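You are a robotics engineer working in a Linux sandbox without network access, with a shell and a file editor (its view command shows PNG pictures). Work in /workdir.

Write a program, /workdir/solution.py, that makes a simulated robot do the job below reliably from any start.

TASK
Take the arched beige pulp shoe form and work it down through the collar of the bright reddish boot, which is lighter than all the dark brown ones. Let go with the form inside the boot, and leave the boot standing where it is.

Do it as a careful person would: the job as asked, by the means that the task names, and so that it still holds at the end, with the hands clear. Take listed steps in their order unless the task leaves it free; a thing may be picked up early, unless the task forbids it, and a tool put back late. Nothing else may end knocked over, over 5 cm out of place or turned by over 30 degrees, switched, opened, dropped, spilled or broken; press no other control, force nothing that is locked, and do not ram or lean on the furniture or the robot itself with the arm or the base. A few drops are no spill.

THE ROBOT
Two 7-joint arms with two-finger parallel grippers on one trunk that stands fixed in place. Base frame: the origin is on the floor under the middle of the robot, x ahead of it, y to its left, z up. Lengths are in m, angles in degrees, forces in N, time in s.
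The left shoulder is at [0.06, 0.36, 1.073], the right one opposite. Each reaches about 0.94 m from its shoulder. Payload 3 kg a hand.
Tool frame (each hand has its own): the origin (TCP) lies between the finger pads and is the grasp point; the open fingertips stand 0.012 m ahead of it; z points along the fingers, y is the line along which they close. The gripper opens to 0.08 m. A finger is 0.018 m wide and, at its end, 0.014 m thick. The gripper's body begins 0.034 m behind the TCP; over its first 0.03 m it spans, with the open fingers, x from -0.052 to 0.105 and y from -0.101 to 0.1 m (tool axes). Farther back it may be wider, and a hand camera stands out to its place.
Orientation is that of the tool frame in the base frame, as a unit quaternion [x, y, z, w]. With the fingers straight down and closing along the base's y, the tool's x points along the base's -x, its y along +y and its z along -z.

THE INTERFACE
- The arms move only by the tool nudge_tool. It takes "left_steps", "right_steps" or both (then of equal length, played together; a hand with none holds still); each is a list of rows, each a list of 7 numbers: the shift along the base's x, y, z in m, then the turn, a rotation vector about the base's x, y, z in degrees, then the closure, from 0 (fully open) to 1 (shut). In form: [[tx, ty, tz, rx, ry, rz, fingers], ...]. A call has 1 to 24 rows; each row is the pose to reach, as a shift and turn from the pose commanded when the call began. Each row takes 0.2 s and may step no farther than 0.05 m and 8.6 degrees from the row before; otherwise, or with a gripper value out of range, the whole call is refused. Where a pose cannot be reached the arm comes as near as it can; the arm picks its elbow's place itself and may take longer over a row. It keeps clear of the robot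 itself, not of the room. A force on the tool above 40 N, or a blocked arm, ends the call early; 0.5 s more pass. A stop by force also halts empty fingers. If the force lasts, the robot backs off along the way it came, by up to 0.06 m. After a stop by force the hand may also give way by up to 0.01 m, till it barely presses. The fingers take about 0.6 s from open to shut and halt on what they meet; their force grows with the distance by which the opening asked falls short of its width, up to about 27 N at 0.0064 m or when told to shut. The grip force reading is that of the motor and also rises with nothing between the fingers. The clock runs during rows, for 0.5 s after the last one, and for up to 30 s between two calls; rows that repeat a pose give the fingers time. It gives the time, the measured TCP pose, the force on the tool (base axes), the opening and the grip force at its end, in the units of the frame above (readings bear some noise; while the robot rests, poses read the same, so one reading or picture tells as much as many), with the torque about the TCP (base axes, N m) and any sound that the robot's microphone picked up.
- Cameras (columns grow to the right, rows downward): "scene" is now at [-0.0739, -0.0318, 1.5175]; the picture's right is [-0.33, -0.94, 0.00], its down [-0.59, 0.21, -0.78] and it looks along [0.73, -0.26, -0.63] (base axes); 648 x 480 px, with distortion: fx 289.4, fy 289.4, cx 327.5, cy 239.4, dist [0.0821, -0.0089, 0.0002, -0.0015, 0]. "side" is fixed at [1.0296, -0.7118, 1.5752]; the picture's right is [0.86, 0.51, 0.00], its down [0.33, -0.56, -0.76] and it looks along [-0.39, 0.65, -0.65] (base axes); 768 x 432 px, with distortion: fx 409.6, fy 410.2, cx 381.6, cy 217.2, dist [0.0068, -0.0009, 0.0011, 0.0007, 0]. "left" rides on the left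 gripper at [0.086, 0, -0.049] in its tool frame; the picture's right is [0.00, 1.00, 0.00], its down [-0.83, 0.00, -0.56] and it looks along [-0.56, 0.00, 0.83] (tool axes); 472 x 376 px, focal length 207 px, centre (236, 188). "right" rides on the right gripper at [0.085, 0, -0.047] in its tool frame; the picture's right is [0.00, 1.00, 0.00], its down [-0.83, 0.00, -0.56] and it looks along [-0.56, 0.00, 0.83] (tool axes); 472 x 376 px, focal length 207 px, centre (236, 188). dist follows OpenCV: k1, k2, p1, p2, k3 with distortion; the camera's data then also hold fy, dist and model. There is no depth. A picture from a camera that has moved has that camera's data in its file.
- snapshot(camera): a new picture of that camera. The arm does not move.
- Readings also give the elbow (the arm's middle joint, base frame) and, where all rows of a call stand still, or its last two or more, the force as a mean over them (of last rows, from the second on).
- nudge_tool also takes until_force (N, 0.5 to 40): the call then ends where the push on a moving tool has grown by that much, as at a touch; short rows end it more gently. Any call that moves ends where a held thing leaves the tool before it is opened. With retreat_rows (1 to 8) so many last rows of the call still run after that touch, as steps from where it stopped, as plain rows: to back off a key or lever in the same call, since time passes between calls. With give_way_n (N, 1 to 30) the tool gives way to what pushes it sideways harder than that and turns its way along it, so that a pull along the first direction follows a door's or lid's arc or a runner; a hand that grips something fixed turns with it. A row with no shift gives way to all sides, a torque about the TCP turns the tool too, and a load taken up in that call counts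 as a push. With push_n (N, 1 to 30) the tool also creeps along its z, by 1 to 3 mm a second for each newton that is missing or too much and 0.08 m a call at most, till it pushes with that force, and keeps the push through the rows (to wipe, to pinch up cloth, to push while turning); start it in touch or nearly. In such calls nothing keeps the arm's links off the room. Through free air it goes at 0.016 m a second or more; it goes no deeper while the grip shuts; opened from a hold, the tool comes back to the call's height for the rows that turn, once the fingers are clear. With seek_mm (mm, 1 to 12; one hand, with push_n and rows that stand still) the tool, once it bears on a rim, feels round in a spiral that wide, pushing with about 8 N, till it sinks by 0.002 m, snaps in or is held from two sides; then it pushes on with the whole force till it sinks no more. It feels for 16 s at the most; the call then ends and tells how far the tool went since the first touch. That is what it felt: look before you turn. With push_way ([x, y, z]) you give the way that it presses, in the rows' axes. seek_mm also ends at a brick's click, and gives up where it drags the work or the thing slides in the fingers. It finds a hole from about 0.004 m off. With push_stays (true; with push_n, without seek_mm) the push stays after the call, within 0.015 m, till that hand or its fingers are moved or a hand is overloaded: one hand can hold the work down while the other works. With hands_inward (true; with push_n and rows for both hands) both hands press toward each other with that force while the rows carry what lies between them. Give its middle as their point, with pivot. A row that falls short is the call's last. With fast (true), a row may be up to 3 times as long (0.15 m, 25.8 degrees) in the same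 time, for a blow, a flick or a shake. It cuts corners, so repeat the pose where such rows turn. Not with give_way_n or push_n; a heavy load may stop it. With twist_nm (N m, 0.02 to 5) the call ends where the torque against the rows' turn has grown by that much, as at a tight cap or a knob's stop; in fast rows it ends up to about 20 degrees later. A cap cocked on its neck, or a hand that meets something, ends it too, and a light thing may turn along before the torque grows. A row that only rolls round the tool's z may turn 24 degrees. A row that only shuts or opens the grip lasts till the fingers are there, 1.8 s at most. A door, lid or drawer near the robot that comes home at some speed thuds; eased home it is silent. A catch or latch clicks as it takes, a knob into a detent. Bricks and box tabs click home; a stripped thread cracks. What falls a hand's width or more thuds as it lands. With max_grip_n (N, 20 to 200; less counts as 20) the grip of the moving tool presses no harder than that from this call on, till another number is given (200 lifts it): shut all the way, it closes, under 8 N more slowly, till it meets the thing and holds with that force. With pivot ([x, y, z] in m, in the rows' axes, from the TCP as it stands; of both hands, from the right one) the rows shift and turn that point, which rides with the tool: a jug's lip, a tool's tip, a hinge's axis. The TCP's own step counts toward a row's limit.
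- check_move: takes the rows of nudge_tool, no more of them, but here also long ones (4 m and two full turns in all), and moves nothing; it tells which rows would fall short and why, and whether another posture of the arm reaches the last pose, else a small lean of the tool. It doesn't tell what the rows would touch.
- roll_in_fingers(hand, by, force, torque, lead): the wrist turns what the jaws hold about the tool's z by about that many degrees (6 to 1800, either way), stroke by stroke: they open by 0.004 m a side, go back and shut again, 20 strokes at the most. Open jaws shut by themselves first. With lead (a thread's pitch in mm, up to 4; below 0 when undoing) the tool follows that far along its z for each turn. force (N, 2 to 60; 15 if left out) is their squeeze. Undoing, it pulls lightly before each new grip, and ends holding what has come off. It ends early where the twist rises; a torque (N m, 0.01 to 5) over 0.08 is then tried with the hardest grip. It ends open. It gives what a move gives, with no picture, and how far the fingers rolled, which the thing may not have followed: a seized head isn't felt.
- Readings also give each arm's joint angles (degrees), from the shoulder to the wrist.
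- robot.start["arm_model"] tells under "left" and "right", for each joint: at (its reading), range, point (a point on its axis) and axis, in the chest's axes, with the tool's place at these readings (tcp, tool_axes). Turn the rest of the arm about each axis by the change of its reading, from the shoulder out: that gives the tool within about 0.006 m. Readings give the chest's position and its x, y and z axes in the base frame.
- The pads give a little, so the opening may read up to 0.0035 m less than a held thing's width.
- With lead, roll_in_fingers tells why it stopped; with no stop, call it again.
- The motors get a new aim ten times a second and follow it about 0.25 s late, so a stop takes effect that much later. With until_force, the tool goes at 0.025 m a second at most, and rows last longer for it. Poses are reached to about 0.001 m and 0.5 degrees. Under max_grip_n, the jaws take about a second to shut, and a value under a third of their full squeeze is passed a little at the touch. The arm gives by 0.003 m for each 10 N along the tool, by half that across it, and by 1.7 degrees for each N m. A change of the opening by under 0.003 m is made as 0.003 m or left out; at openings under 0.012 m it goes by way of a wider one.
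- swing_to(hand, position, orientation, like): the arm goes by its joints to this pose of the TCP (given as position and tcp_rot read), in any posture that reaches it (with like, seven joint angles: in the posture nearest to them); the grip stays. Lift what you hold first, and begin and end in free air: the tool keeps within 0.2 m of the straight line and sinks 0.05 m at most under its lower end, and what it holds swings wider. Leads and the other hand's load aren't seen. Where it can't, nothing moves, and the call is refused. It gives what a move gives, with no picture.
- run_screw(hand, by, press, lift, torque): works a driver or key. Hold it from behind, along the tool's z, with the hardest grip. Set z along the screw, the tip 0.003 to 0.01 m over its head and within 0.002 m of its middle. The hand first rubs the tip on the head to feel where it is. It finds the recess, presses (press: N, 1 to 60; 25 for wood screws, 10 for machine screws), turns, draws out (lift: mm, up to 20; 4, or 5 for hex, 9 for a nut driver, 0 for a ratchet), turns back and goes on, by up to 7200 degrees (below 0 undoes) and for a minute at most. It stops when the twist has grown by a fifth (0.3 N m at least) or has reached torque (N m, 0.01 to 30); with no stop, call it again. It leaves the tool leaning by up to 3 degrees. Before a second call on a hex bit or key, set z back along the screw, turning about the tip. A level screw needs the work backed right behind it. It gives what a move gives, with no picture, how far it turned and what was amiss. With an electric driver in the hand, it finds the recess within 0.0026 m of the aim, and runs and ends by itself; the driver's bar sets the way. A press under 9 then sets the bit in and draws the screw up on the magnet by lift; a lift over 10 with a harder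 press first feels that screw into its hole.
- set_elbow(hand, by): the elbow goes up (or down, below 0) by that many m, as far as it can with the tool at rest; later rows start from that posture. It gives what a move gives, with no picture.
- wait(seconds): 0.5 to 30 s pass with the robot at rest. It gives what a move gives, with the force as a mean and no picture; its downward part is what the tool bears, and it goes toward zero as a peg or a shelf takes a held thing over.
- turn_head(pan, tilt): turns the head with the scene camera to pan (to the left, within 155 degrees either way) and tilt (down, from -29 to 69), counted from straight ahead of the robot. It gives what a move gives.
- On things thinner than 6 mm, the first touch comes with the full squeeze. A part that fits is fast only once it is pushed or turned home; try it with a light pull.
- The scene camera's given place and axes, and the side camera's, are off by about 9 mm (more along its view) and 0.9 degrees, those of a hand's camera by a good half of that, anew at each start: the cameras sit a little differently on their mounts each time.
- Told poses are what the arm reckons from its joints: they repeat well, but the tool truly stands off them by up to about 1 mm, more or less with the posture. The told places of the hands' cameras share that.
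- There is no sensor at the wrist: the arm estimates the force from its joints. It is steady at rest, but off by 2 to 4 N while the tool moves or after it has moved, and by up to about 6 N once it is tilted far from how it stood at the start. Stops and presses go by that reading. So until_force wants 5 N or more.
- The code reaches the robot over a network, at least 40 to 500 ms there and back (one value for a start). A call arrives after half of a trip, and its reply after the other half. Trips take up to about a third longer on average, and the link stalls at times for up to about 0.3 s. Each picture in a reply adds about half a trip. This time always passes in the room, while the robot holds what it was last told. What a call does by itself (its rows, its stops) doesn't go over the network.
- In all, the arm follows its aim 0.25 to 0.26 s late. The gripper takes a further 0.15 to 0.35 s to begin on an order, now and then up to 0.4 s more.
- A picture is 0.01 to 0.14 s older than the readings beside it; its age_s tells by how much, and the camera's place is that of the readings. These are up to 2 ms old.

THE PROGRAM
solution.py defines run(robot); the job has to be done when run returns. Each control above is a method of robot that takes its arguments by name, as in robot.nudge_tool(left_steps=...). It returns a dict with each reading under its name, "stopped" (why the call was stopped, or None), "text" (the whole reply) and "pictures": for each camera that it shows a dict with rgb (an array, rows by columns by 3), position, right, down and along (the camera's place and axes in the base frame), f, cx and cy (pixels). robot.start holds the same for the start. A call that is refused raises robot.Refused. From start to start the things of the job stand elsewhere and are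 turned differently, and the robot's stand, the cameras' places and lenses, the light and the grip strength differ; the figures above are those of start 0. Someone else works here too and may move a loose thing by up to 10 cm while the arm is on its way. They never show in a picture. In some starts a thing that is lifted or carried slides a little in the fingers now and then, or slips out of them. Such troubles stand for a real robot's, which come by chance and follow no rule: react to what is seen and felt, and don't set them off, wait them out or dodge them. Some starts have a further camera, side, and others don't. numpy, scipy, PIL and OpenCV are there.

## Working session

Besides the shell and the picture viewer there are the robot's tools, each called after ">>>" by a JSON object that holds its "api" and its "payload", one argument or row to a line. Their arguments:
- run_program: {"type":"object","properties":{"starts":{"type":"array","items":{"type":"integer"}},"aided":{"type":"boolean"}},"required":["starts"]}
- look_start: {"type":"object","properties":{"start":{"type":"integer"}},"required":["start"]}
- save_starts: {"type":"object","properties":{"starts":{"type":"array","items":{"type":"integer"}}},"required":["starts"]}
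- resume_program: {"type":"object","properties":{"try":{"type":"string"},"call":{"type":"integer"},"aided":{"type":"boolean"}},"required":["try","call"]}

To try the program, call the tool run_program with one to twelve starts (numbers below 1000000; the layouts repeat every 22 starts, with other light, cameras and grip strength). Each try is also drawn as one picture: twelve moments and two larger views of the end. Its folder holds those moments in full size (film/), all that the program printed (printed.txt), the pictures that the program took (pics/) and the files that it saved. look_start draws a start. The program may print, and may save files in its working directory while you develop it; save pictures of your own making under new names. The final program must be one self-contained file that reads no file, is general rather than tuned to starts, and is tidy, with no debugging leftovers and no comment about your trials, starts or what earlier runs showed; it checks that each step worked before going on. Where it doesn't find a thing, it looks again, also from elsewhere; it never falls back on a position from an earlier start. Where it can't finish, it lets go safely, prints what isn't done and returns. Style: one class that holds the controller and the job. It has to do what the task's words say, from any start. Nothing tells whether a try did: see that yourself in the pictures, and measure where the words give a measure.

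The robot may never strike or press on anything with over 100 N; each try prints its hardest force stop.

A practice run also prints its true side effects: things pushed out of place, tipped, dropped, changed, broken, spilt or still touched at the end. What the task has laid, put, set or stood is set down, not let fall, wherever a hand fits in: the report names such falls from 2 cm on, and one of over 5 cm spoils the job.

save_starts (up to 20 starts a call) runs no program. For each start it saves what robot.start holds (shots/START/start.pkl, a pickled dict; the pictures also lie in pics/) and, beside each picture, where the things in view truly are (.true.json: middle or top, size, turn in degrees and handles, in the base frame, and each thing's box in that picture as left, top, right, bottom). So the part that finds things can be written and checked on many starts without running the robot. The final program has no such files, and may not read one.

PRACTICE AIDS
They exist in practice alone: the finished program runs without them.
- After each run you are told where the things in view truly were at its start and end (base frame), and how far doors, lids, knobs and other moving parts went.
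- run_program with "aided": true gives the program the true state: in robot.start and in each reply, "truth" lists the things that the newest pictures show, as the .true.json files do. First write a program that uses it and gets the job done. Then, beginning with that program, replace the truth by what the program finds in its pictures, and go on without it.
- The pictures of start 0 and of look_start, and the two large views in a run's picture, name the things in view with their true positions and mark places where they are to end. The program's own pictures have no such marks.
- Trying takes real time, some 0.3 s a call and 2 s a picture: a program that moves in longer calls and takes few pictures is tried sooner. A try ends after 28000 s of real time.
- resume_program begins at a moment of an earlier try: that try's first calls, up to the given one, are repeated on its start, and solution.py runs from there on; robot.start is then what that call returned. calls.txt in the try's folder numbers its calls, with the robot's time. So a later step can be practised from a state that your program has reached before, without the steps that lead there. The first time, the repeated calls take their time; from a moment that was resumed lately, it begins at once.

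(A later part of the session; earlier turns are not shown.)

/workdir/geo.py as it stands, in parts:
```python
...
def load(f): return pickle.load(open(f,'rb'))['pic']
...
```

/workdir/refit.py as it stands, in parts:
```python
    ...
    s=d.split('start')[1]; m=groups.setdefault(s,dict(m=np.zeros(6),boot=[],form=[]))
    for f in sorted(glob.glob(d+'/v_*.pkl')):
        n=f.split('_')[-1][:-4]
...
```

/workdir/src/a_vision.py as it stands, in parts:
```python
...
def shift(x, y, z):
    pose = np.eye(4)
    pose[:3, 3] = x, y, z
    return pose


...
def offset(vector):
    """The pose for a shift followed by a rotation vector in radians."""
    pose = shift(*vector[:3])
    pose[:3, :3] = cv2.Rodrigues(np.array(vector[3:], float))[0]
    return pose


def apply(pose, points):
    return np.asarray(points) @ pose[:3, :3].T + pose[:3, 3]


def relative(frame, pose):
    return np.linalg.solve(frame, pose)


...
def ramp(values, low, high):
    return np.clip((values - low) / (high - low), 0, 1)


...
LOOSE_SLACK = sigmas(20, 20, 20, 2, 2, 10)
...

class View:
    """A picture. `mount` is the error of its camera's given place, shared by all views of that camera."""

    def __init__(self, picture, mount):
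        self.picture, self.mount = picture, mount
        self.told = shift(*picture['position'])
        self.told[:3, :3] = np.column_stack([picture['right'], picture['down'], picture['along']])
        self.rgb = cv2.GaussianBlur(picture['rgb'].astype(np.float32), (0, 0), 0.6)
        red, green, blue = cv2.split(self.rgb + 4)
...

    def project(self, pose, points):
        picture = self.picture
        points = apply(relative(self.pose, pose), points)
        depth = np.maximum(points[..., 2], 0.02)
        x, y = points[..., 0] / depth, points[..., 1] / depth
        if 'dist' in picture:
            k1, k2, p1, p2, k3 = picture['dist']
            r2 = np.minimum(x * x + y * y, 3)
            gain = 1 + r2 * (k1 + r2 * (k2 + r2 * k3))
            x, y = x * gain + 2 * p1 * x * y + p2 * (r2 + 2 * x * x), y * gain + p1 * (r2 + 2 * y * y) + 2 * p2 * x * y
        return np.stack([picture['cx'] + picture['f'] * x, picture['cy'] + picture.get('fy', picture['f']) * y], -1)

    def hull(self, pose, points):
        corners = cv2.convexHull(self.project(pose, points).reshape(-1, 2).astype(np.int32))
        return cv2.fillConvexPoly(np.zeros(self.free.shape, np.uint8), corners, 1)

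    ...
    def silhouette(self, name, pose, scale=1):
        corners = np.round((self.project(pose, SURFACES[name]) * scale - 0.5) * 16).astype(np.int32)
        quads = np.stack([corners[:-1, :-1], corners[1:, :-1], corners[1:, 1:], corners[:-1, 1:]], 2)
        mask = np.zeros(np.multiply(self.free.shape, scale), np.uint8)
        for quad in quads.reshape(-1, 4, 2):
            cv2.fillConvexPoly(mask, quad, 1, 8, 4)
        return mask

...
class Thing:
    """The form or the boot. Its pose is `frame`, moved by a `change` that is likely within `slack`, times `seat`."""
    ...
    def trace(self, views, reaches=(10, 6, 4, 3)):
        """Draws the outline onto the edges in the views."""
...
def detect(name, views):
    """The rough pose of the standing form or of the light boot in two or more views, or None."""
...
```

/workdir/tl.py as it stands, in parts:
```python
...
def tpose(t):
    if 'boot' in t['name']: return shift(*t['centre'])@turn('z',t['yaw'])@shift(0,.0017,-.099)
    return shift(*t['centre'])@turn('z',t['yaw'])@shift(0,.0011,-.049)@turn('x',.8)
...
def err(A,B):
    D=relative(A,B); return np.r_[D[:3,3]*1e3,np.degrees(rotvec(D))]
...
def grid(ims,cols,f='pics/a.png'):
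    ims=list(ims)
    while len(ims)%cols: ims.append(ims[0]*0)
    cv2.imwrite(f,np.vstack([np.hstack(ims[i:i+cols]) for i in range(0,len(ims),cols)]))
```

```bash
cd /workdir; cat aided.py; cat tl.py; cat t5.py; cat sheet.py
```

```text
import pickle
import numpy as np
from scipy.spatial.transform import Rotation


def turn(axis, degrees):
    pose = np.eye(4)
    pose[:3, :3] = Rotation.from_euler(axis, degrees, degrees=True).as_matrix()
    return pose


def shift(x, y, z):
    pose = np.eye(4)
    pose[:3, 3] = x, y, z
    return pose


def apply(pose, points):
    return np.asarray(points) @ pose[:3, :3].T + pose[:3, 3]


def rotvec(matrix):
    return Rotation.from_matrix(matrix[:3, :3]).as_rotvec()


def heading(vector):
    return np.degrees(np.arctan2(vector[1], vector[0]))


def nearest_turn(angle, to):
    return to + (angle - to + 180) % 360 - 180


def upright_tool(position, twist, lean=(0, 0, 0)):
    pose = turn('z', twist) @ turn('x', 180)
    pose[:3, :3] = Rotation.from_rotvec(lean).as_matrix() @ pose[:3, :3]
    pose[:3, 3] = position
    return pose


def twist_and_lean(pose):
    axis = np.cross([0, 0, -1], pose[:3, 2])
    lean = axis / max(np.linalg.norm(axis), 1e-9) * np.arccos(np.clip(-pose[2, 2], -1, 1))
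    return heading(Rotation.from_rotvec(-lean).apply(pose[:3, 0])), lean


PINCH = np.array([-0.0705, 0, 0.0835])
COLLAR = np.array([-0.0675, 0, 0.168])
SIDE = {'left': 1, 'right': -1}


class Job:
    def __init__(self, robot):
        self.robot = robot
        self.state = robot.start
        self.closure = {'left': 0.0, 'right': 0.0}
        self.n = 0
        self.truth = {t['name']: t for t in robot.start['truth']}

    def tool(self, hand):
        pose = shift(*self.state[hand + '_position'])
        pose[:3, :3] = Rotation.from_quat(self.state[hand + '_tcp_rot']).as_matrix()
        return pose

    def shoulder(self, hand):
        return np.add(self.robot.start['chest position'], self.robot.start['arm_model'][hand]['point'][0])

    def wrist(self, hand, pose):
        return apply(pose, [0, 0, -0.207]) - self.shoulder(hand)

    def spare_reach(self, hand, pose):
        wrist = self.wrist(hand, pose)
        along = wrist @ pose[:3, 2]
        return 0.719 - np.hypot(along, np.sqrt(wrist @ wrist - along ** 2) - 0.088)

    def wound_twist(self, hand, pose, joint=None):
        joint = -45 if joint is None else joint
        middle = heading(self.wrist(hand, pose)) + 180 + SIDE[hand] * joint
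        twist = nearest_turn(twist_and_lean(pose)[0], middle)
        return twist, twist - middle

    def swing(self, hand, start, end, joint=None, step=45):
        a, b = self.wound_twist(hand, start, joint)[0], self.wound_twist(hand, end)[0]
        la, lb = twist_and_lean(start)[1], twist_and_lean(end)[1]
        count = int(abs(b - a) // step) + 1
        return [upright_tool(start[:3, 3] + t * (end[:3, 3] - start[:3, 3]), a + t * (b - a), la + t * (lb - la))
                for t in np.linspace(0, 1, count + 1)[1:]]

    def rows(self, hand, poses):
        now = self.tool(hand)
        return [[*map(float, pose[:3, 3] - now[:3, 3]), *map(float, np.degrees(rotvec(pose[:3, :3] @ now[:3, :3].T))),
                 float(self.closure[hand])] for pose in poses]

    def move(self, hand, poses, step=0.04, angle=8.0, **options):
        path = [self.tool(hand)]
        for end in poses:
            start = path[-1]
            delta, spin = end[:3, 3] - start[:3, 3], rotvec(end[:3, :3] @ start[:3, :3].T)
            count = int(max(np.linalg.norm(delta) / step, np.degrees(np.linalg.norm(spin)) / angle)) + 1
            for t in np.linspace(0, 1, count + 1)[1:]:
                pose = shift(*(start[:3, 3] + t * delta))
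                pose[:3, :3] = Rotation.from_rotvec(t * spin).as_matrix() @ start[:3, :3]
                path.append(pose)
        for first in range(1, len(path), 20):
            part = path[first:first + 20]
            self.state = self.robot.nudge_tool(**{hand + '_steps': self.rows(hand, part)}, **options)
            miss = np.linalg.inv(part[-1]) @ self.tool(hand)
            if self.state['stopped'] or np.linalg.norm(miss[:3, 3]) > 0.005 or np.linalg.norm(rotvec(miss)) > 0.04:
                print('MISS', self.n, str(self.state['stopped'])[:17], (miss[:3, 3]*1e3).round(), np.degrees(rotvec(miss)).round(), self.state[hand+'_ft_force'])
                return False
        return True

    def travel(self, hand, pose, **options):
        return self.move(hand, self.swing(hand, self.tool(hand), pose, self.state[hand + '_joint angles'][6], 20), **options)

    def grip(self, hand, closure, rows=4):
        self.closure[hand] = closure
        self.move(hand, [self.tool(hand)] * rows)

    def look(self, hand, name):
        reply = self.robot.snapshot(camera=hand)
        pickle.dump(dict(pic=reply['pictures'][hand], st={k: v for k, v in reply.items() if k != 'pictures'}, state={k: v for k, v in self.state.items() if k != 'pictures'}), open(f'v_{self.n:02d}_{name}.pkl', 'wb'))
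        self.n += 1
        for t in reply['truth']:
            old = self.truth.get(t['name'])
            if t['name'] in ('pulp shoe form', 'reddish left boot') and old and np.linalg.norm(np.subtract(old['centre'], t['centre'])) > .006 and (t['name'] != 'pulp shoe form' or name in ('park', 'boot', 'form', 'formhigh', 'formnear', 'shut', 'lost')):
                print('MOVED', name, t['name'], old['centre'], t['centre'], t['yaw'], t['tilt'])
            self.truth[t['name']] = t
        t = self.truth['pulp shoe form']
        if name in ('over',):
            print(name, (apply(np.linalg.inv(self.tool(hand)), t['centre']) * 1e3).round(), self.state[hand + '_finger_gap'], end='; ')
        if name in ('again', 'laid', 'slid'):
            print(name, (apply(np.linalg.inv(self.boot), t['centre']) * 1e3).round(), t['tilt'], end='; ')

    @property
    def boot(self):
        t = self.truth['reddish left boot']
        return shift(*t['centre']) @ turn('z', t['yaw']) @ shift(0, 0.0016, -0.099)

    @property
    def form(self):
        t = self.truth['pulp shoe form']
        return shift(*t['centre']) @ turn('z', t['yaw'] + .3) @ shift(0, 0.0016, -0.049)

    def viewpoint(self, hand, target, around, elevation, distance):
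        azimuth = heading(self.shoulder(hand) - target) + around
        pose = shift(*target) @ turn('z', azimuth) @ turn('y', -elevation) @ shift(distance, 0, 0) @ turn('y', 55.8) @ turn('x', 180) @ shift(-0.086, 0, 0.048)
        inward = self.shoulder(hand) - pose[:3, 3]
        inward[2] = 0
        while self.spare_reach(hand, pose) < 0.02:
            pose[:3, 3] += 0.01 * inward / np.linalg.norm(inward)
        return pose

    @staticmethod
    def pinch(side, roll):
        return shift(*PINCH) @ turn('y', -45) @ turn('z', 90 * side) @ turn('x', 180) @ turn('y', roll)

    @staticmethod
    def way_in(entry):
        def sliding(length, pitch):
            return shift(-0.075, 0, 0.166) @ turn('y', pitch) @ shift(-length, 0, -0.003)

        def hanging(x, z, pitch):
            return shift(x, 0, z) @ turn('y', pitch) @ shift(*-PINCH)
        first = sliding(0.080, entry)
        return [shift(0, 0, 0.045) @ first, shift(0, 0, 0.020) @ first, first, sliding(0.040, entry), sliding(0.005, (entry + 58) / 2), sliding(-0.022, 58),
                hanging(-0.028, 0.230, 57), hanging(-0.030, 0.212, 53), hanging(-0.033, 0.195, 46), hanging(-0.033, 0.183, 40), hanging(-0.030, 0.179, 38)]

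    def plan(self, hand):
        options = []
        for side in (-1, 1):
            for roll in range(-30, 31, 5):
                for entry in (50, 60, 70):
                    grasp = self.pinch(side, roll)
                    at = self.form @ grasp
                    way = [self.boot @ pose @ grasp for pose in self.way_in(entry)]
                    poses = [at, shift(0, 0, .04) @ at] + way
                    spare = min(self.spare_reach(hand, pose) for pose in poses)
                    wound = max(abs(self.wound_twist(hand, pose)[1]) for pose in poses)
                    if spare > 0.002:
                        cost = (roll / 15) ** 2 + (entry - 60) ** 2 / 200 + 0.04 / spare + max(0, wound - 140) / 10
                        options.append((cost, side, roll, entry, spare, wound, at, way))
        for cost, side, roll, entry, spare, wound, at, way in sorted(options, key=lambda o: o[0])[:15]:
            near = at @ shift(0, 0, -0.05)
            up = shift(0, 0, .04) @ at
            poses = self.swing(hand, self.tool(hand), shift(0, 0, .1) @ near, self.state[hand + '_joint angles'][6], 60) + [near, at, up] + self.swing(hand, up, way[0], None, 60) + way[2:]
            reply = self.robot.check_move(**{hand + '_steps': self.rows(hand, poses)})
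            print('plan', side, roll, entry, 'would fall short' not in reply['text'], end='; ')
            if 'would fall short' not in reply['text']:
                return self.pinch(side, roll), entry

    def run(self):
        hand = 'right'
        self.travel('left', upright_tool((0.48, 0.48, 1.22), 160))
        self.look('left', 'park')
        for around, elevation in ((0, 35),):
            self.travel(hand, self.viewpoint(hand, apply(self.boot, [-0.04, 0, 0.13]), around, elevation, 0.27))
            self.look(hand, 'boot')
        for attempt in range(2):
            self.closure[hand] = 0
            self.move(hand, [shift(0, 0, max(0, 1.08 - self.tool(hand)[2, 3])) @ self.tool(hand)])
            self.travel(hand, self.viewpoint(hand, apply(self.form, [0, 0, 0.04]), 0, 45, 0.3))
            self.look(hand, 'form')
            if self.truth['pulp shoe form']['tilt'] > 15:
                return print('form lies over')
            plan = self.plan(hand)
            if plan is None:
                return print('no plan')
            grasp, entry = plan
            self.travel(hand, shift(0, 0, .1) @ self.form @ grasp @ shift(0, 0, -0.05))
            self.look(hand, 'formhigh')
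            self.closure[hand] = 0.55
            self.move(hand, [self.form @ grasp @ shift(0, 0, -0.05)])
            self.look(hand, 'formnear')
            self.move(hand, [self.form @ grasp @ shift(0, 0, -0.04), self.form @ grasp], step=0.012)
            self.grip(hand, 1)
            ok = self.move(hand, [shift(0, 0, .04) @ self.tool(hand)], step=0.01)
            if ok:
                start = self.tool(hand)
                way = self.swing(hand, start, self.boot @ self.way_in(entry)[0] @ grasp, self.state[hand + '_joint angles'][6], 10)
                end = way[-1]
                a = shift(0, 0, end[2, 3] - start[2, 3]) @ start
                a = start.copy(); a[:3, 3] = start[:3, 3] * .8 + end[:3, 3] * .2; a[2, 3] = end[2, 3] - .05
                ok = self.move(hand, [a] + self.swing(hand, a, end, self.state[hand + '_joint angles'][6], 20), step=.03)
                self.look(hand, 'over')
            if ok:
                break
            self.state = self.robot.wait(seconds=1.5)
            self.look(hand, 'lost')
            self.look('left', 'lost')
        else:
            return
        self.move(hand, [self.boot @ self.way_in(entry)[0] @ grasp], step=.02)
        for a, b in ((1, 4), (4, 7), (7, 11)):
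            ok = self.move(hand, [self.boot @ pose @ grasp for pose in self.way_in(entry)[a:b]], step=.005, angle=3, until_force=7)
            if not ok:
                break
        B = self.boot
        at = lambda x, z, p: B @ shift(x, 0, z) @ turn('y', p) @ shift(*-PINCH) @ grasp
        o = dict(step=.005, angle=3, until_force=7)
        self.closure[hand] = .87
        self.move(hand, [at(-.034, .179, 38)] * 5)
        self.move(hand, [at(-.036, .184, 36)], **o)
        self.grip(hand, 1, 5)
        self.move(hand, [at(-.034, .1855, 35.5), at(-.031, .185, 35), at(-.028, .1835, 35)], **o)
        self.look(hand, 'again')
        self.closure[hand] = .84
        self.move(hand, [at(-.033, .1835, 35)] * 5)
        self.move(hand, [at(*w) for w in ((-.046, .175, 44), (-.060, .164, 52), (-.070, .157, 55), (-.076, .155, 55))], **o)
        self.look(hand, 'laid')
        self.move(hand, [at(*w) for w in ((-.060, .153, 55), (-.044, .151, 55))], **o)
        self.look(hand, 'slid')
        self.closure[hand] = .8
        self.move(hand, [shift(*(B[:3, 0] * -.004)) @ self.tool(hand)] * 4)
        self.move(hand, [shift(0, 0, .04) @ self.tool(hand)], step=.01)
        self.closure[hand] = 0
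        self.move(hand, [shift(0, 0, .04) @ self.tool(hand)], step=.02)
        self.travel(hand, self.viewpoint(hand, apply(self.boot, COLLAR), 0, 65, 0.2))
        self.look(hand, 'end')
        t = self.truth['pulp shoe form']
        print('RESULT', (apply(np.linalg.inv(self.boot), t['centre']) * 1e3).round(), t['tilt'], t['foot_top_z'])


def run(robot):
    Job(robot).run()
import pickle,glob,json,time,sys
exec(open('src/a_vision.py').read())
np.set_printoptions(suppress=True,linewidth=180,precision=2)
def tpose(t):
    if 'boot' in t['name']: return shift(*t['centre'])@turn('z',t['yaw'])@shift(0,.0017,-.099)
    return shift(*t['centre'])@turn('z',t['yaw'])@shift(0,.0011,-.049)@turn('x',.8)
def tool(st,h='right'):
    T=shift(*st[h+'_position']); T[:3,:3]=Rotation.from_quat(st[h+'_tcp_rot']).as_matrix(); return T
def err(A,B):
    D=relative(A,B); return np.r_[D[:3,3]*1e3,np.degrees(rotvec(D))]
def draw(v,things,sc=2):
    im=cv2.resize(v.picture['rgb'][:,:,::-1],None,fx=sc,fy=sc,interpolation=cv2.INTER_CUBIC)
    m=cv2.resize(v.free,None,fx=sc,fy=sc,interpolation=cv2.INTER_NEAREST)<.5; im[m]=(im[m]*.7+[60,0,60]).astype(np.uint8)
    for t in things:
        for c in v.outline(t.name,t.pose)[1]: cv2.circle(im,tuple((c*sc-.5).round().astype(int)),0,(0,255,255))
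    return im[::-1,::-1]
def grid(ims,cols,f='pics/a.png'):
    ims=list(ims)
    while len(ims)%cols: ims.append(ims[0]*0)
    cv2.imwrite(f,np.vstack([np.hstack(ims[i:i+cols]) for i in range(0,len(ims),cols)]))
exec(open('tl.py').read())
for s in range(int(sys.argv[1]),22,2):
    st=pickle.load(open(f'shots/{s}/start.pkl','rb')); T={t['name']:t for t in json.load(open(f'shots/{s}/pics/000_scene.true.json'))['things']}
    V=[View(st['pictures'][c],np.zeros(6)) for c in ('left','right')]; t0=time.time(); o=f'{s:2d}'
    for n,k in (('boot','reddish left boot'),('form','pulp shoe form')):
        R=detect(n,V); P=tpose(T[k])
        good=[r for r in R if np.linalg.norm(err(P,r[2])[:3])<50]; bad=[r for r in R if np.linalg.norm(err(P,r[2])[:3])>=50]
        g=max(good,key=lambda r:r[0]) if good else None; b=max(bad,key=lambda r:r[0]) if bad else None
        o+=f' | {n} '+(f'{g[0]:.2f} L{g[1]:.2f} {err(P,g[2])[[0,1,2,5]].round()}' if g else 'NONE')+(f' other {b[0]:.2f} L{b[1]:.2f} {b[2][:3,3]}' if b else '')
    print(o,round(time.time()-t0,1))
import sys,pickle,glob,cv2,numpy as np
out,cols,sc=sys.argv[1],int(sys.argv[2]),float(sys.argv[3]); ims=[]
for f in sys.argv[4:]:
    d=pickle.load(open(f,'rb')); im=d['pic']['rgb'][::-1,::-1,::-1].copy()
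    im=cv2.resize(im,None,fx=sc,fy=sc,interpolation=cv2.INTER_AREA if sc<1 else cv2.INTER_CUBIC)
    cv2.putText(im,f.split('runs/')[-1].replace('.pkl',''),(3,12),0,.4,(0,255,255)); ims.append(im)
while len(ims)%cols: ims.append(ims[0]*0)
cv2.imwrite(out,np.vstack([np.hstack(ims[i:i+cols]) for i in range(0,len(ims),cols)]))
```

View /workdir/start0/pics/000_scene.png

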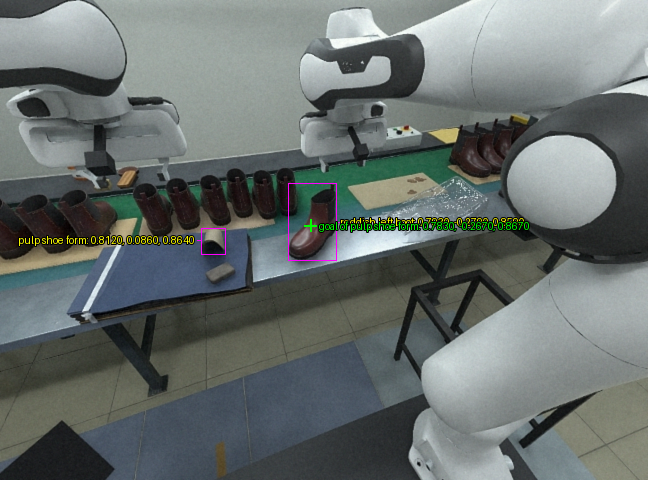

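```bash
cd /workdir; export OMP_NUM_THREADS=1; cat > t6.py <<'E'
exec(open('tl.py').read())
ims=[]
for s in (0,2,4,7):
    st=pickle.load(open(f'shots/{s}/start.pkl','rb'))
    for c in ('left','right'):
        v=View(st['pictures'][c],np.zeros(6))
        ims.append(st['pictures'][c]['rgb'][::-1,::-1,::-1])
        ims.append(np.repeat((v.likeness['form']*255).astype(np.uint8)[::-1,::-1,None],3,2))
grid(ims,4)
E
python3 t6.py
```

```text
(no output)
```

View /workdir/pics/a.png

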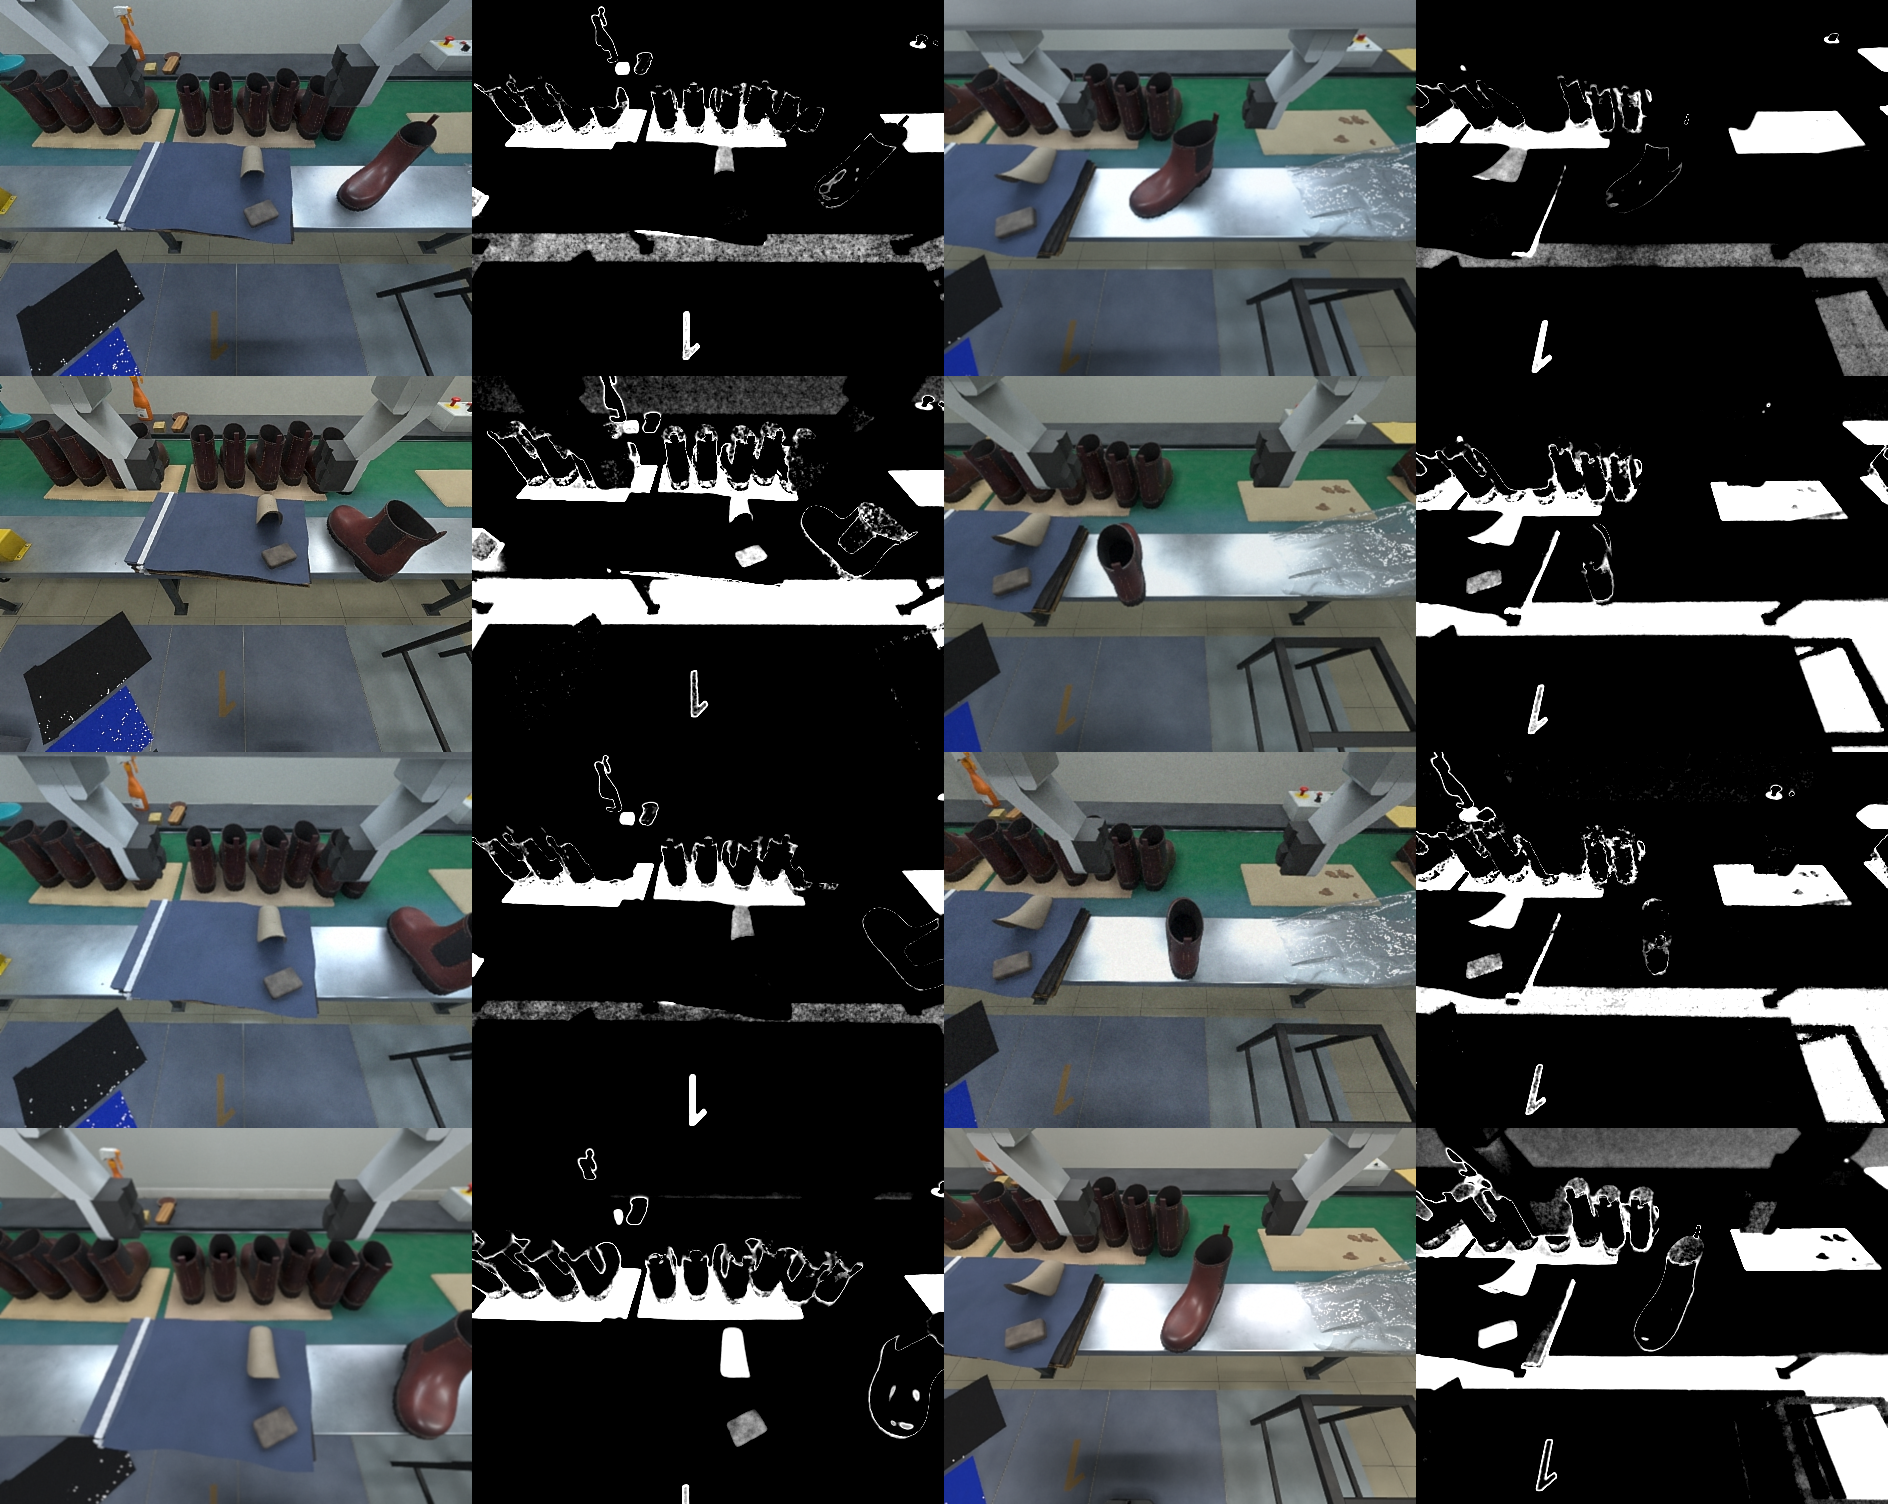

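```bash
cd /workdir; export OMP_NUM_THREADS=1; cat > t6.py <<'E'
exec(open('tl.py').read())
R=[]
for s in range(22):
    st=pickle.load(open(f'shots/{s}/start.pkl','rb')); T={t['name']:t for t in json.load(open(f'shots/{s}/pics/000_scene.true.json'))['things']}
    for c in ('left','right'):
        v=View(st['pictures'][c],np.zeros(6)); P=tpose(T['pulp shoe form'])
        m=cv2.erode(v.silhouette('form',P),np.ones((9,9),np.uint8))>0
        rgb=v.rgb+4; L=np.stack([np.log(rgb[...,0]/rgb[...,1]),np.log(rgb[...,1]/rgb[...,2])],-1)
        m&=rgb[...,0]>np.percentile(rgb[...,0][m],50) if m.sum() else m
        f=np.median(L[m],0) if m.sum() else [np.nan]*2
        g=np.zeros(m.shape,bool); g[345:372,30:130]=1; g[345:372,350:450]=1
        g&=(np.abs(L).max(-1)<.2)&(rgb[...,0]>90)
        w=np.median(L[g],0)
        grey=(np.abs(L).max(-1)<.2)&(rgb[...,1]>np.percentile(rgb[...,1],70))&(rgb.max(-1)<250)
        w2=np.median(L[grey],0)
        R.append([*f,*w,*w2,np.median(rgb[m][:,0]),np.median(rgb[g][:,0])])
R=np.array(R); np.set_printoptions(precision=3)
print(np.nanmean(R,0),np.nanstd(R,0),np.nanmin(R,0),np.nanmax(R,0),sep='\n')
for k in (2,4):
  D=R[:,:2]-R[:,k:k+2]; print(np.nanmean(D,0),np.nanstd(D,0),np.nanmin(D,0),np.nanmax(D,0))
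E
python3 t6.py
```

```text
[  0.048   0.11   -0.042   0.008  -0.04    0.006 171.23  135.907]
[ 0.025  0.024  0.025  0.027  0.024  0.027 21.809 19.528]
[ -0.      0.061  -0.099  -0.041  -0.094  -0.059 120.723  98.488]
[  0.119   0.181   0.021   0.084   0.022   0.063 221.467 176.67 ]
[0.09  0.102] [0.007 0.009] [0.069 0.079] [0.102 0.121]
[0.088 0.104] [0.006 0.014] [0.077 0.074] [0.101 0.126]
```

```bash
cd /workdir; export OMP_NUM_THREADS=1; cat > t6.py <<'E'
exec(open('tl.py').read())
H=np.zeros((3,400,400))
def chroma(v):
    rgb=v.rgb+4; return np.stack([np.log(rgb[...,0]/rgb[...,1]),np.log(rgb[...,1]/rgb[...,2])],-1),rgb
def white(v):
    L,rgb=chroma(v); g=np.zeros(L.shape[:2],bool); g[345:372,30:130]=1; g[345:372,350:450]=1
    g&=(np.abs(L).max(-1)<.2)&(rgb[...,0]>90); return np.median(L[g],0)
for d in sorted(glob.glob('runs/015_start*')+glob.glob('runs/008_start*')):
    w=None;ws=[]
    for f in sorted(glob.glob(d+'/v_*.pkl'))[1:7]:
        D=pickle.load(open(f,'rb')); v=View(D['pic'],np.zeros(6)); T={t['name']:t for t in D['st']['truth']}
        ws.append(white(v))
        if w is None: w=ws[0]
        L,rgb=chroma(v); L=L-w
        other=np.ones(L.shape[:2],bool); other[245:]=0
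        for i,(n,k) in enumerate((('form','pulp shoe form'),('boot','reddish left boot'))):
            if k not in T: continue
            s=v.silhouette(n,tpose(T[k])); m=cv2.erode(s,np.ones((15,15),np.uint8))>0; m[245:]=0
            other&=cv2.dilate(s,np.ones((15,15),np.uint8))==0
            m&=rgb.max(-1)>60
            H[i]+=np.histogram2d(L[m][:,1],L[m][:,0],400,[[-.4,.6],[-.3,.7]])[0]
        other&=rgb.max(-1)>60
        H[2]+=np.histogram2d(L[other][:,1],L[other][:,0],400,[[-.4,.6],[-.3,.7]])[0]
    print(d[-8:],np.std(ws,0).round(3)*1000,end='; ')
im=np.stack([np.log1p(h)/np.log1p(h.max()) for h in H[[2,0,1]]],-1)[::-1]
im=cv2.resize((im*255).astype(np.uint8),None,fx=2,fy=2,interpolation=0)
for k in range(11):
    cv2.line(im,(k*80,0),(k*80,800),(70,70,70)); cv2.line(im,(0,k*80),(800,k*80),(70,70,70))
    cv2.putText(im,f'{-.3+k*.1:.1f}',(k*80,795),0,.4,(255,255,255)); cv2.putText(im,f'{.6-k*.1:.1f}',(0,k*80),0,.4,(255,255,255))
cv2.imwrite('pics/a.png',im)
E
python3 t6.py
```

```text
8_start0 [2. 7.]; _start10 [10. 11.]; _start11 [ 6. 10.]; 8_start2 [ 6. 17.]; 8_start3 [ 8. 16.]; 8_start4 [ 7. 11.]; 8_start5 [ 5. 14.]; 8_start6 [3. 8.]; 8_start7 [7. 9.]; 8_start8 [10. 13.]; 8_start9 [ 6. 12.]; start100 [ 8. 11.]; start101 [3. 7.]; _start12 [ 7. 17.]; _start13 [6. 9.]; _start14 [5. 9.]; _start15 [ 7. 10.]; _start16 [6. 9.]; _start17 [ 7. 10.]; _start18 [ 4. 16.]; _start19 [ 4. 13.]; _start20 [ 7. 11.]; _start21 [ 8. 11.]; 
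```

View /workdir/pics/a.png

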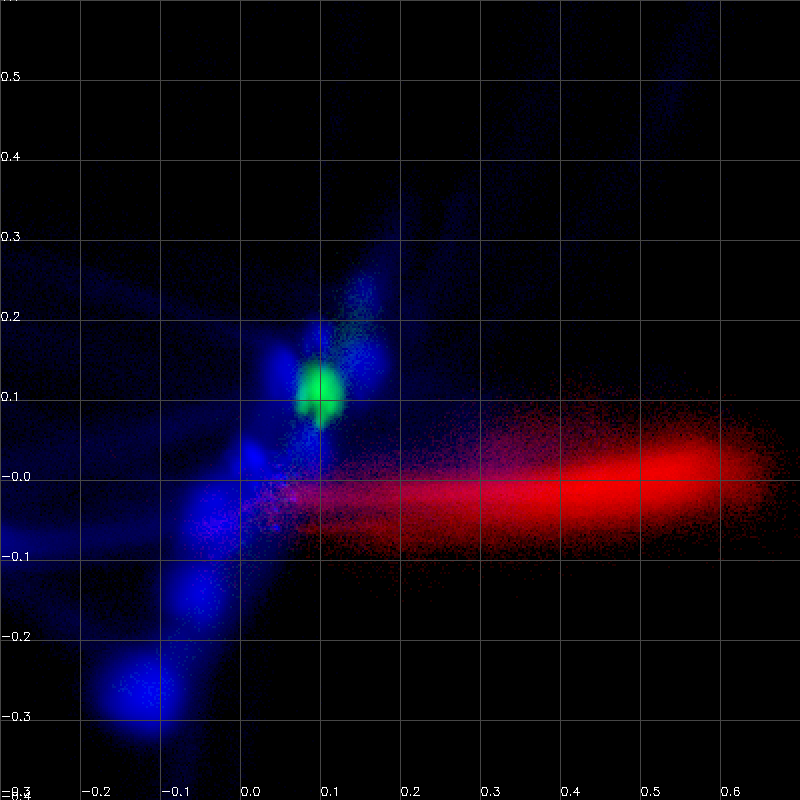

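```bash
cd /workdir; export OMP_NUM_THREADS=1; python3 - <<'E'
s=open('src/a_vision.py').read()
a=s.index('class View:'); b=s.index('    def project(self')
s=s[:a]+'''def tints(rgb):
    """Redness and yellowness, free of brightness."""
    return -np.diff(np.log(rgb + 4.0), axis=-1)


class Camera:
    """What all pictures of a hand camera share: the error of its given place, and its tint on the grey fingers."""

    def __init__(self, picture):
        self.mount = np.zeros(6)
        fingers = picture['rgb'][345:372, np.r_[30:130, 350:450]].astype(float)
        grey = (np.abs(tints(fingers)).max(-1) < 0.22) & (fingers[..., 1] >= np.median(fingers[..., 1]))
        self.white = np.median(tints(fingers)[grey], 0) if grey.any() else np.zeros(2)


class View:
    """A picture, with how much each pixel is like the form and the boot, and where nothing is known to block it."""

    def __init__(self, picture, camera):
        self.picture, self.camera = picture, camera
        self.told = shift(*picture['position'])
        self.told[:3, :3] = np.column_stack([picture['right'], picture['down'], picture['along']])
        self.rgb = cv2.GaussianBlur(picture['rgb'].astype(np.float32), (0, 0), 0.6)
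        tint = (tints(self.rgb) - camera.white).astype(np.float32)
        self.reddish = ramp(tint[..., 0], 0.12, 0.27) * ramp(tint[..., 1], 0.25, 0.15)
        self.likeness = {'form': ramp(np.hypot(tint[..., 0] - 0.094, 0.75 * (tint[..., 1] - 0.105)), 0.09, 0.04),
                         'boot': np.maximum(self.reddish, ramp(self.rgb.max(2), 71, 41))}
        self.free = np.zeros(self.reddish.shape, np.float32)
        self.free[3:-3, 3:-3] = 1

    @property
    def pose(self):
        return self.told @ offset(self.camera.mount)

'''+s[b:]
a=s.index('    def project(self'); b=s.index('    def hull(self')
s=s[:a]+'''    def project(self, pose, points):
        points = apply(relative(self.pose, pose), points)
        slopes = points[..., :2] / np.maximum(points[..., 2:], 0.02)
        return slopes * self.picture['f'] + [self.picture['cx'], self.picture['cy']]

'''+s[b:]
open('src/a_vision.py','w').write(s)
s=open('t5.py').read().replace("View(st['pictures'][c],np.zeros(6))","View(st['pictures'][c],Camera(st['pictures'][c]))")
open('t5.py','w').write(s)
E
(python3 t5.py 0 > o1 & python3 t5.py 1 > o2; wait); sort -n o1 o2
```

```text
 0 | boot 0.79 L2.00 [-10.   4. -10.   1.] other 0.35 L1.99 [ 0.75 -0.25  0.83] | form 0.65 L9.00 [ 3. -2. -5.  2.] other 0.39 L9.00 [ 1.08 -0.05  0.66] 2.2
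 1 | boot 0.65 L1.92 [  2. -13. -25.  -2.] other 0.48 L1.92 [ 0.63 -0.18  0.81] | form 0.66 L9.00 [ 8.  3. -5. -3.] other 0.51 L9.00 [1.01 0.05 0.69] 2.2
 2 | boot 0.73 L1.49 [  9.   2. -10.  -1.] other 0.29 L0.92 [1.13 0.26 0.77] | form 0.56 L9.00 [-7.  3. 10.  2.] other 0.41 L9.00 [ 1.06 -0.57  0.72] 2.0
 3 | boot 0.67 L1.87 [-4. -7.  5.  4.] | form 0.71 L9.00 [ 23.   3. -20.   2.] other 0.46 L9.00 [ 1.06 -0.01  0.67] 2.0
 4 | boot 0.65 L1.71 [ -7. -11. -10.  -3.] other 0.26 L1.03 [1.02 0.31 0.92] | form 0.65 L9.00 [13. -2. -5.  2.] other 0.46 L9.00 [1.11 0.04 0.69] 2.0
 5 | boot 0.83 L2.13 [-4.  4.  5.  3.] | form 0.78 L9.00 [-2. -2. 10.  2.] other 0.47 L9.00 [ 1.   -0.    0.69] 2.0
 6 | boot 0.65 L1.64 [  7.   5. -10.  -1.] other 0.28 L0.89 [1.02 0.3  0.84] | form 0.76 L9.00 [ 23.   3. -20.   2.] other 0.44 L9.00 [1.1  0.04 0.64] 2.1
 7 | boot 0.63 L2.23 [ 4. -2.  5. -1.] other 0.32 L1.64 [ 0.87 -0.31  0.73] | form 0.80 L9.00 [ 8.  8. -5.  2.] other 0.39 L9.00 [0.98 0.03 0.7 ] 2.1
 8 | boot 0.69 L1.53 [-9. -5.  5. -2.] other 0.26 L1.85 [ 0.91 -0.17  0.64] | form 0.64 L9.00 [-12.   2.  -5.   2.] other 0.40 L9.00 [1.09 0.04 0.69] 2.1
 9 | boot 0.84 L1.63 [  3. -13. -10.   1.] other 0.42 L1.54 [ 0.79 -0.32  0.69] | form 0.59 L9.00 [-7. -2. 25.  2.] other 0.34 L9.00 [ 1.06 -0.02  0.7 ] 2.2
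10 | boot 0.58 L2.35 [-22.  -1. -25.   4.] other 0.28 L1.03 [1.05 0.28 0.9 ] | form 0.71 L9.00 [ 13.   3. -20.   2.] other 0.47 L9.00 [ 1.13 -0.01  0.67] 2.1
11 | boot 0.64 L2.50 [-10.  -1.   5.  -0.] other 0.25 L0.82 [1.05 0.28 0.75] | form 0.84 L9.00 [ 8. -2. -5.  2.] other 0.47 L9.00 [ 1.06 -0.02  0.69] 2.1
12 | boot 0.80 L2.18 [ -1. -10. -10.   1.] other 0.50 L2.18 [ 0.79 -0.29  0.7 ] | form 0.68 L9.00 [-2.  8. -5.  2.] other 0.43 L9.00 [ 1.02 -0.61  0.77] 2.1
13 | boot 0.78 L2.20 [-9. -4.  5.  2.] other 0.27 L2.38 [ 0.67 -0.24  0.81] | form 0.63 L9.00 [13.  3. -5.  2.] other 0.40 L9.00 [1.01 0.09 0.7 ] 2.2
14 | boot 0.68 L2.07 [ 8.  2.  5. -2.] other 0.41 L1.92 [ 0.77 -0.22  0.7 ] | form 0.77 L9.00 [ 3. -7. 10.  2.] other 0.35 L9.00 [1.04 0.03 0.72] 2.1
15 | boot 0.74 L1.74 [-7.  1.  5.  5.] other 0.34 L2.14 [ 0.86 -0.24  0.66] | form 0.65 L9.00 [-2.  8. -5.  2.] other 0.38 L9.00 [ 1.01 -0.58  0.72] 2.1
16 | boot 0.76 L1.72 [-3. -6.  5.  2.] other 0.40 L1.75 [ 0.83 -0.34  0.73] | form 0.51 L9.00 [ 3.  3. 10.  2.] other 0.50 L9.00 [ 1.09 -0.    0.72] 2.1
17 | boot 0.64 L2.15 [0. 5. 5. 1.] other 0.26 L2.37 [ 0.82 -0.17  0.7 ] | form 0.78 L9.00 [ 3.  3. -5.  2.] other 0.41 L9.00 [1.04 0.05 0.7 ] 2.2
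18 | boot 0.69 L1.99 [  1.  -1. -10.   1.] other 0.46 L1.99 [ 0.72 -0.22  0.81] | form 0.65 L9.00 [-2. -2. -5.  2.] other 0.50 L9.00 [ 1.05 -0.    0.69] 2.1
19 | boot 0.64 L2.32 [-0.  2.  5.  3.] other 0.28 L0.87 [0.92 0.26 0.87] | form 0.88 L9.00 [-7.  3. 10.  2.] other 0.45 L9.00 [ 1.05 -0.54  0.75] 2.1
20 | boot 0.68 L2.37 [15.  1. 20.  3.] other 0.26 L1.16 [1.07 0.61 0.8 ] | form 0.73 L9.00 [-2.  3. 10.  2.] other 0.42 L9.00 [ 1.04 -0.53  0.78] 2.1
21 | boot 0.67 L1.91 [ -7.   4. -10.   1.] | form 0.67 L9.00 [ 3. -2. -5.  2.] other 0.35 L9.00 [0.98 0.05 0.63] 2.1
```

```bash
cd /workdir; export OMP_NUM_THREADS=1; cat > t5.py <<'E'
exec(open('tl.py').read())
for s in range(int(sys.argv[1]),22,2):
    st=pickle.load(open(f'shots/{s}/start.pkl','rb')); T={t['name']:t for t in json.load(open(f'shots/{s}/pics/000_scene.true.json'))['things']}
    V=[View(st['pictures'][c],Camera(st['pictures'][c])) for c in ('left','right')]; t0=time.time(); o=f'{s:2d}'
    for n,k in (('boot','reddish left boot'),('form','pulp shoe form')):
        R=detect(n,V); P=tpose(T[k])
        R=[(r[0],np.mean([Thing(n,r[2],LOOSE_SLACK).trace([v],(6,4,3)).support for v in V]),r[2]) for r in R]
        good=[r for r in R if np.linalg.norm(err(P,r[2])[:3])<50]; bad=[r for r in R if np.linalg.norm(err(P,r[2])[:3])>=50]
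        g=max(good,key=lambda r:r[0]) if good else None; b=max(bad,key=lambda r:r[0]+r[1]) if bad else None
        o+=f' | {n} '+(f'{g[0]:.2f} S{g[1]:.2f}' if g else 'NONE')+(f' other {b[0]:.2f} S{b[1]:.2f} {b[2][:3,3]}' if b else '')
    print(o,round(time.time()-t0,1))
E
(python3 t5.py 0 > o1 & python3 t5.py 1 > o2; wait); sort -n o1 o2
```

```text
 0 | boot 0.79 S0.94 other 0.35 S0.61 [ 0.75 -0.25  0.83] | form 0.65 S0.71 other 0.39 S0.52 [ 1.08 -0.05  0.66] 2.8
 1 | boot 0.65 S0.95 other 0.48 S0.94 [ 0.63 -0.18  0.81] | form 0.66 S0.72 other 0.51 S0.56 [1.01 0.05 0.69] 2.6
 2 | boot 0.73 S0.96 other 0.29 S0.30 [1.13 0.26 0.77] | form 0.56 S0.66 other 0.35 S0.54 [1.11 0.   0.7 ] 2.5
 3 | boot 0.67 S0.77 | form 0.71 S0.80 other 0.46 S0.58 [ 1.06 -0.01  0.67] 2.3
 4 | boot 0.65 S0.91 other 0.26 S0.54 [1.02 0.31 0.92] | form 0.65 S0.75 other 0.46 S0.54 [1.11 0.04 0.69] 2.3
 5 | boot 0.83 S0.95 | form 0.78 S0.81 other 0.47 S0.51 [ 1.   -0.    0.69] 2.4
 6 | boot 0.65 S0.85 other 0.28 S0.28 [1.02 0.3  0.84] | form 0.76 S0.83 other 0.44 S0.44 [1.1  0.04 0.64] 2.3
 7 | boot 0.63 S0.93 other 0.24 S0.51 [0.91 0.27 0.92] | form 0.80 S0.90 other 0.39 S0.51 [0.98 0.03 0.7 ] 2.4
 8 | boot 0.69 S0.83 other 0.26 S0.38 [ 0.91 -0.17  0.64] | form 0.64 S0.79 other 0.40 S0.49 [1.09 0.04 0.69] 2.3
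 9 | boot 0.84 S0.94 other 0.42 S0.55 [ 0.79 -0.32  0.69] | form 0.59 S0.75 other 0.32 S0.56 [ 0.92 -0.03  0.83] 2.4
10 | boot 0.58 S0.94 other 0.28 S0.52 [1.05 0.28 0.9 ] | form 0.71 S0.80 other 0.47 S0.51 [ 1.13 -0.01  0.67] 2.3
11 | boot 0.64 S0.91 other 0.25 S0.37 [1.05 0.28 0.75] | form 0.84 S0.84 other 0.47 S0.49 [ 1.06 -0.02  0.69] 2.5
12 | boot 0.80 S0.95 other 0.50 S0.95 [ 0.79 -0.29  0.7 ] | form 0.68 S0.75 other 0.39 S0.57 [ 0.99 -0.02  0.7 ] 2.2
13 | boot 0.78 S0.91 other 0.27 S0.53 [ 0.67 -0.24  0.81] | form 0.63 S0.71 other 0.40 S0.41 [1.01 0.09 0.7 ] 2.5
14 | boot 0.68 S0.85 other 0.41 S0.42 [ 0.77 -0.22  0.7 ] | form 0.77 S0.84 other 0.30 S0.52 [ 1.05 -0.54  0.78] 2.3
15 | boot 0.74 S0.91 other 0.34 S0.33 [ 0.86 -0.24  0.66] | form 0.65 S0.75 other 0.33 S0.52 [1.07 0.04 0.67] 2.4
16 | boot 0.76 S0.93 other 0.40 S0.69 [ 0.83 -0.34  0.73] | form 0.51 S0.63 other 0.50 S0.49 [ 1.09 -0.    0.72] 2.3
17 | boot 0.64 S0.91 other 0.26 S0.22 [ 0.82 -0.17  0.7 ] | form 0.78 S0.77 other 0.41 S0.56 [1.04 0.05 0.7 ] 2.4
18 | boot 0.69 S0.98 other 0.46 S0.74 [ 0.72 -0.22  0.81] | form 0.65 S0.74 other 0.50 S0.57 [ 1.05 -0.    0.69] 2.2
19 | boot 0.64 S0.75 other 0.23 S0.38 [1.04 0.4  0.72] | form 0.88 S0.94 other 0.40 S0.52 [0.98 0.1  0.7 ] 2.4
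20 | boot 0.68 S0.98 other 0.26 S0.17 [1.07 0.61 0.8 ] | form 0.73 S0.86 other 0.41 S0.53 [ 1.05 -0.    0.7 ] 2.1
21 | boot 0.67 S0.71 | form 0.67 S0.75 other 0.32 S0.52 [ 1.04 -0.61  0.73] 2.3
```

```bash
cd /workdir; ls runs/015_start12 runs/018_start212; d=runs/015_start12; python3 sheet.py pics/a.png 4 1 $d/v_0[5-9]* $d/v_1[0-3]* runs/018_start212/v_0[6-9]*
```

```text
runs/015_start12:
calls.txt
film
film.png
pics
printed.txt
solution.py
v_00_park.pkl
v_01_boot.pkl
v_02_boot.pkl
v_03_boot.pkl
v_04_form.pkl
v_05_formhigh.pkl
v_06_formnear.pkl
v_07_shut.pkl
v_08_lifted.pkl
v_09_over.pkl
v_10_in4.pkl
v_11_in7.pkl
v_12_in11.pkl
v_13_laid.pkl
v_14_slid.pkl
v_15_end.pkl

runs/018_start212:
calls.txt
film
film.png
pics
printed.txt
solution.py
v_00_park.pkl
v_01_boot.pkl
v_02_form.pkl
v_03_formhigh.pkl
v_04_formnear.pkl
v_05_over.pkl
v_06_again.pkl
v_07_laid.pkl
v_08_slid.pkl
v_09_end.pkl
```

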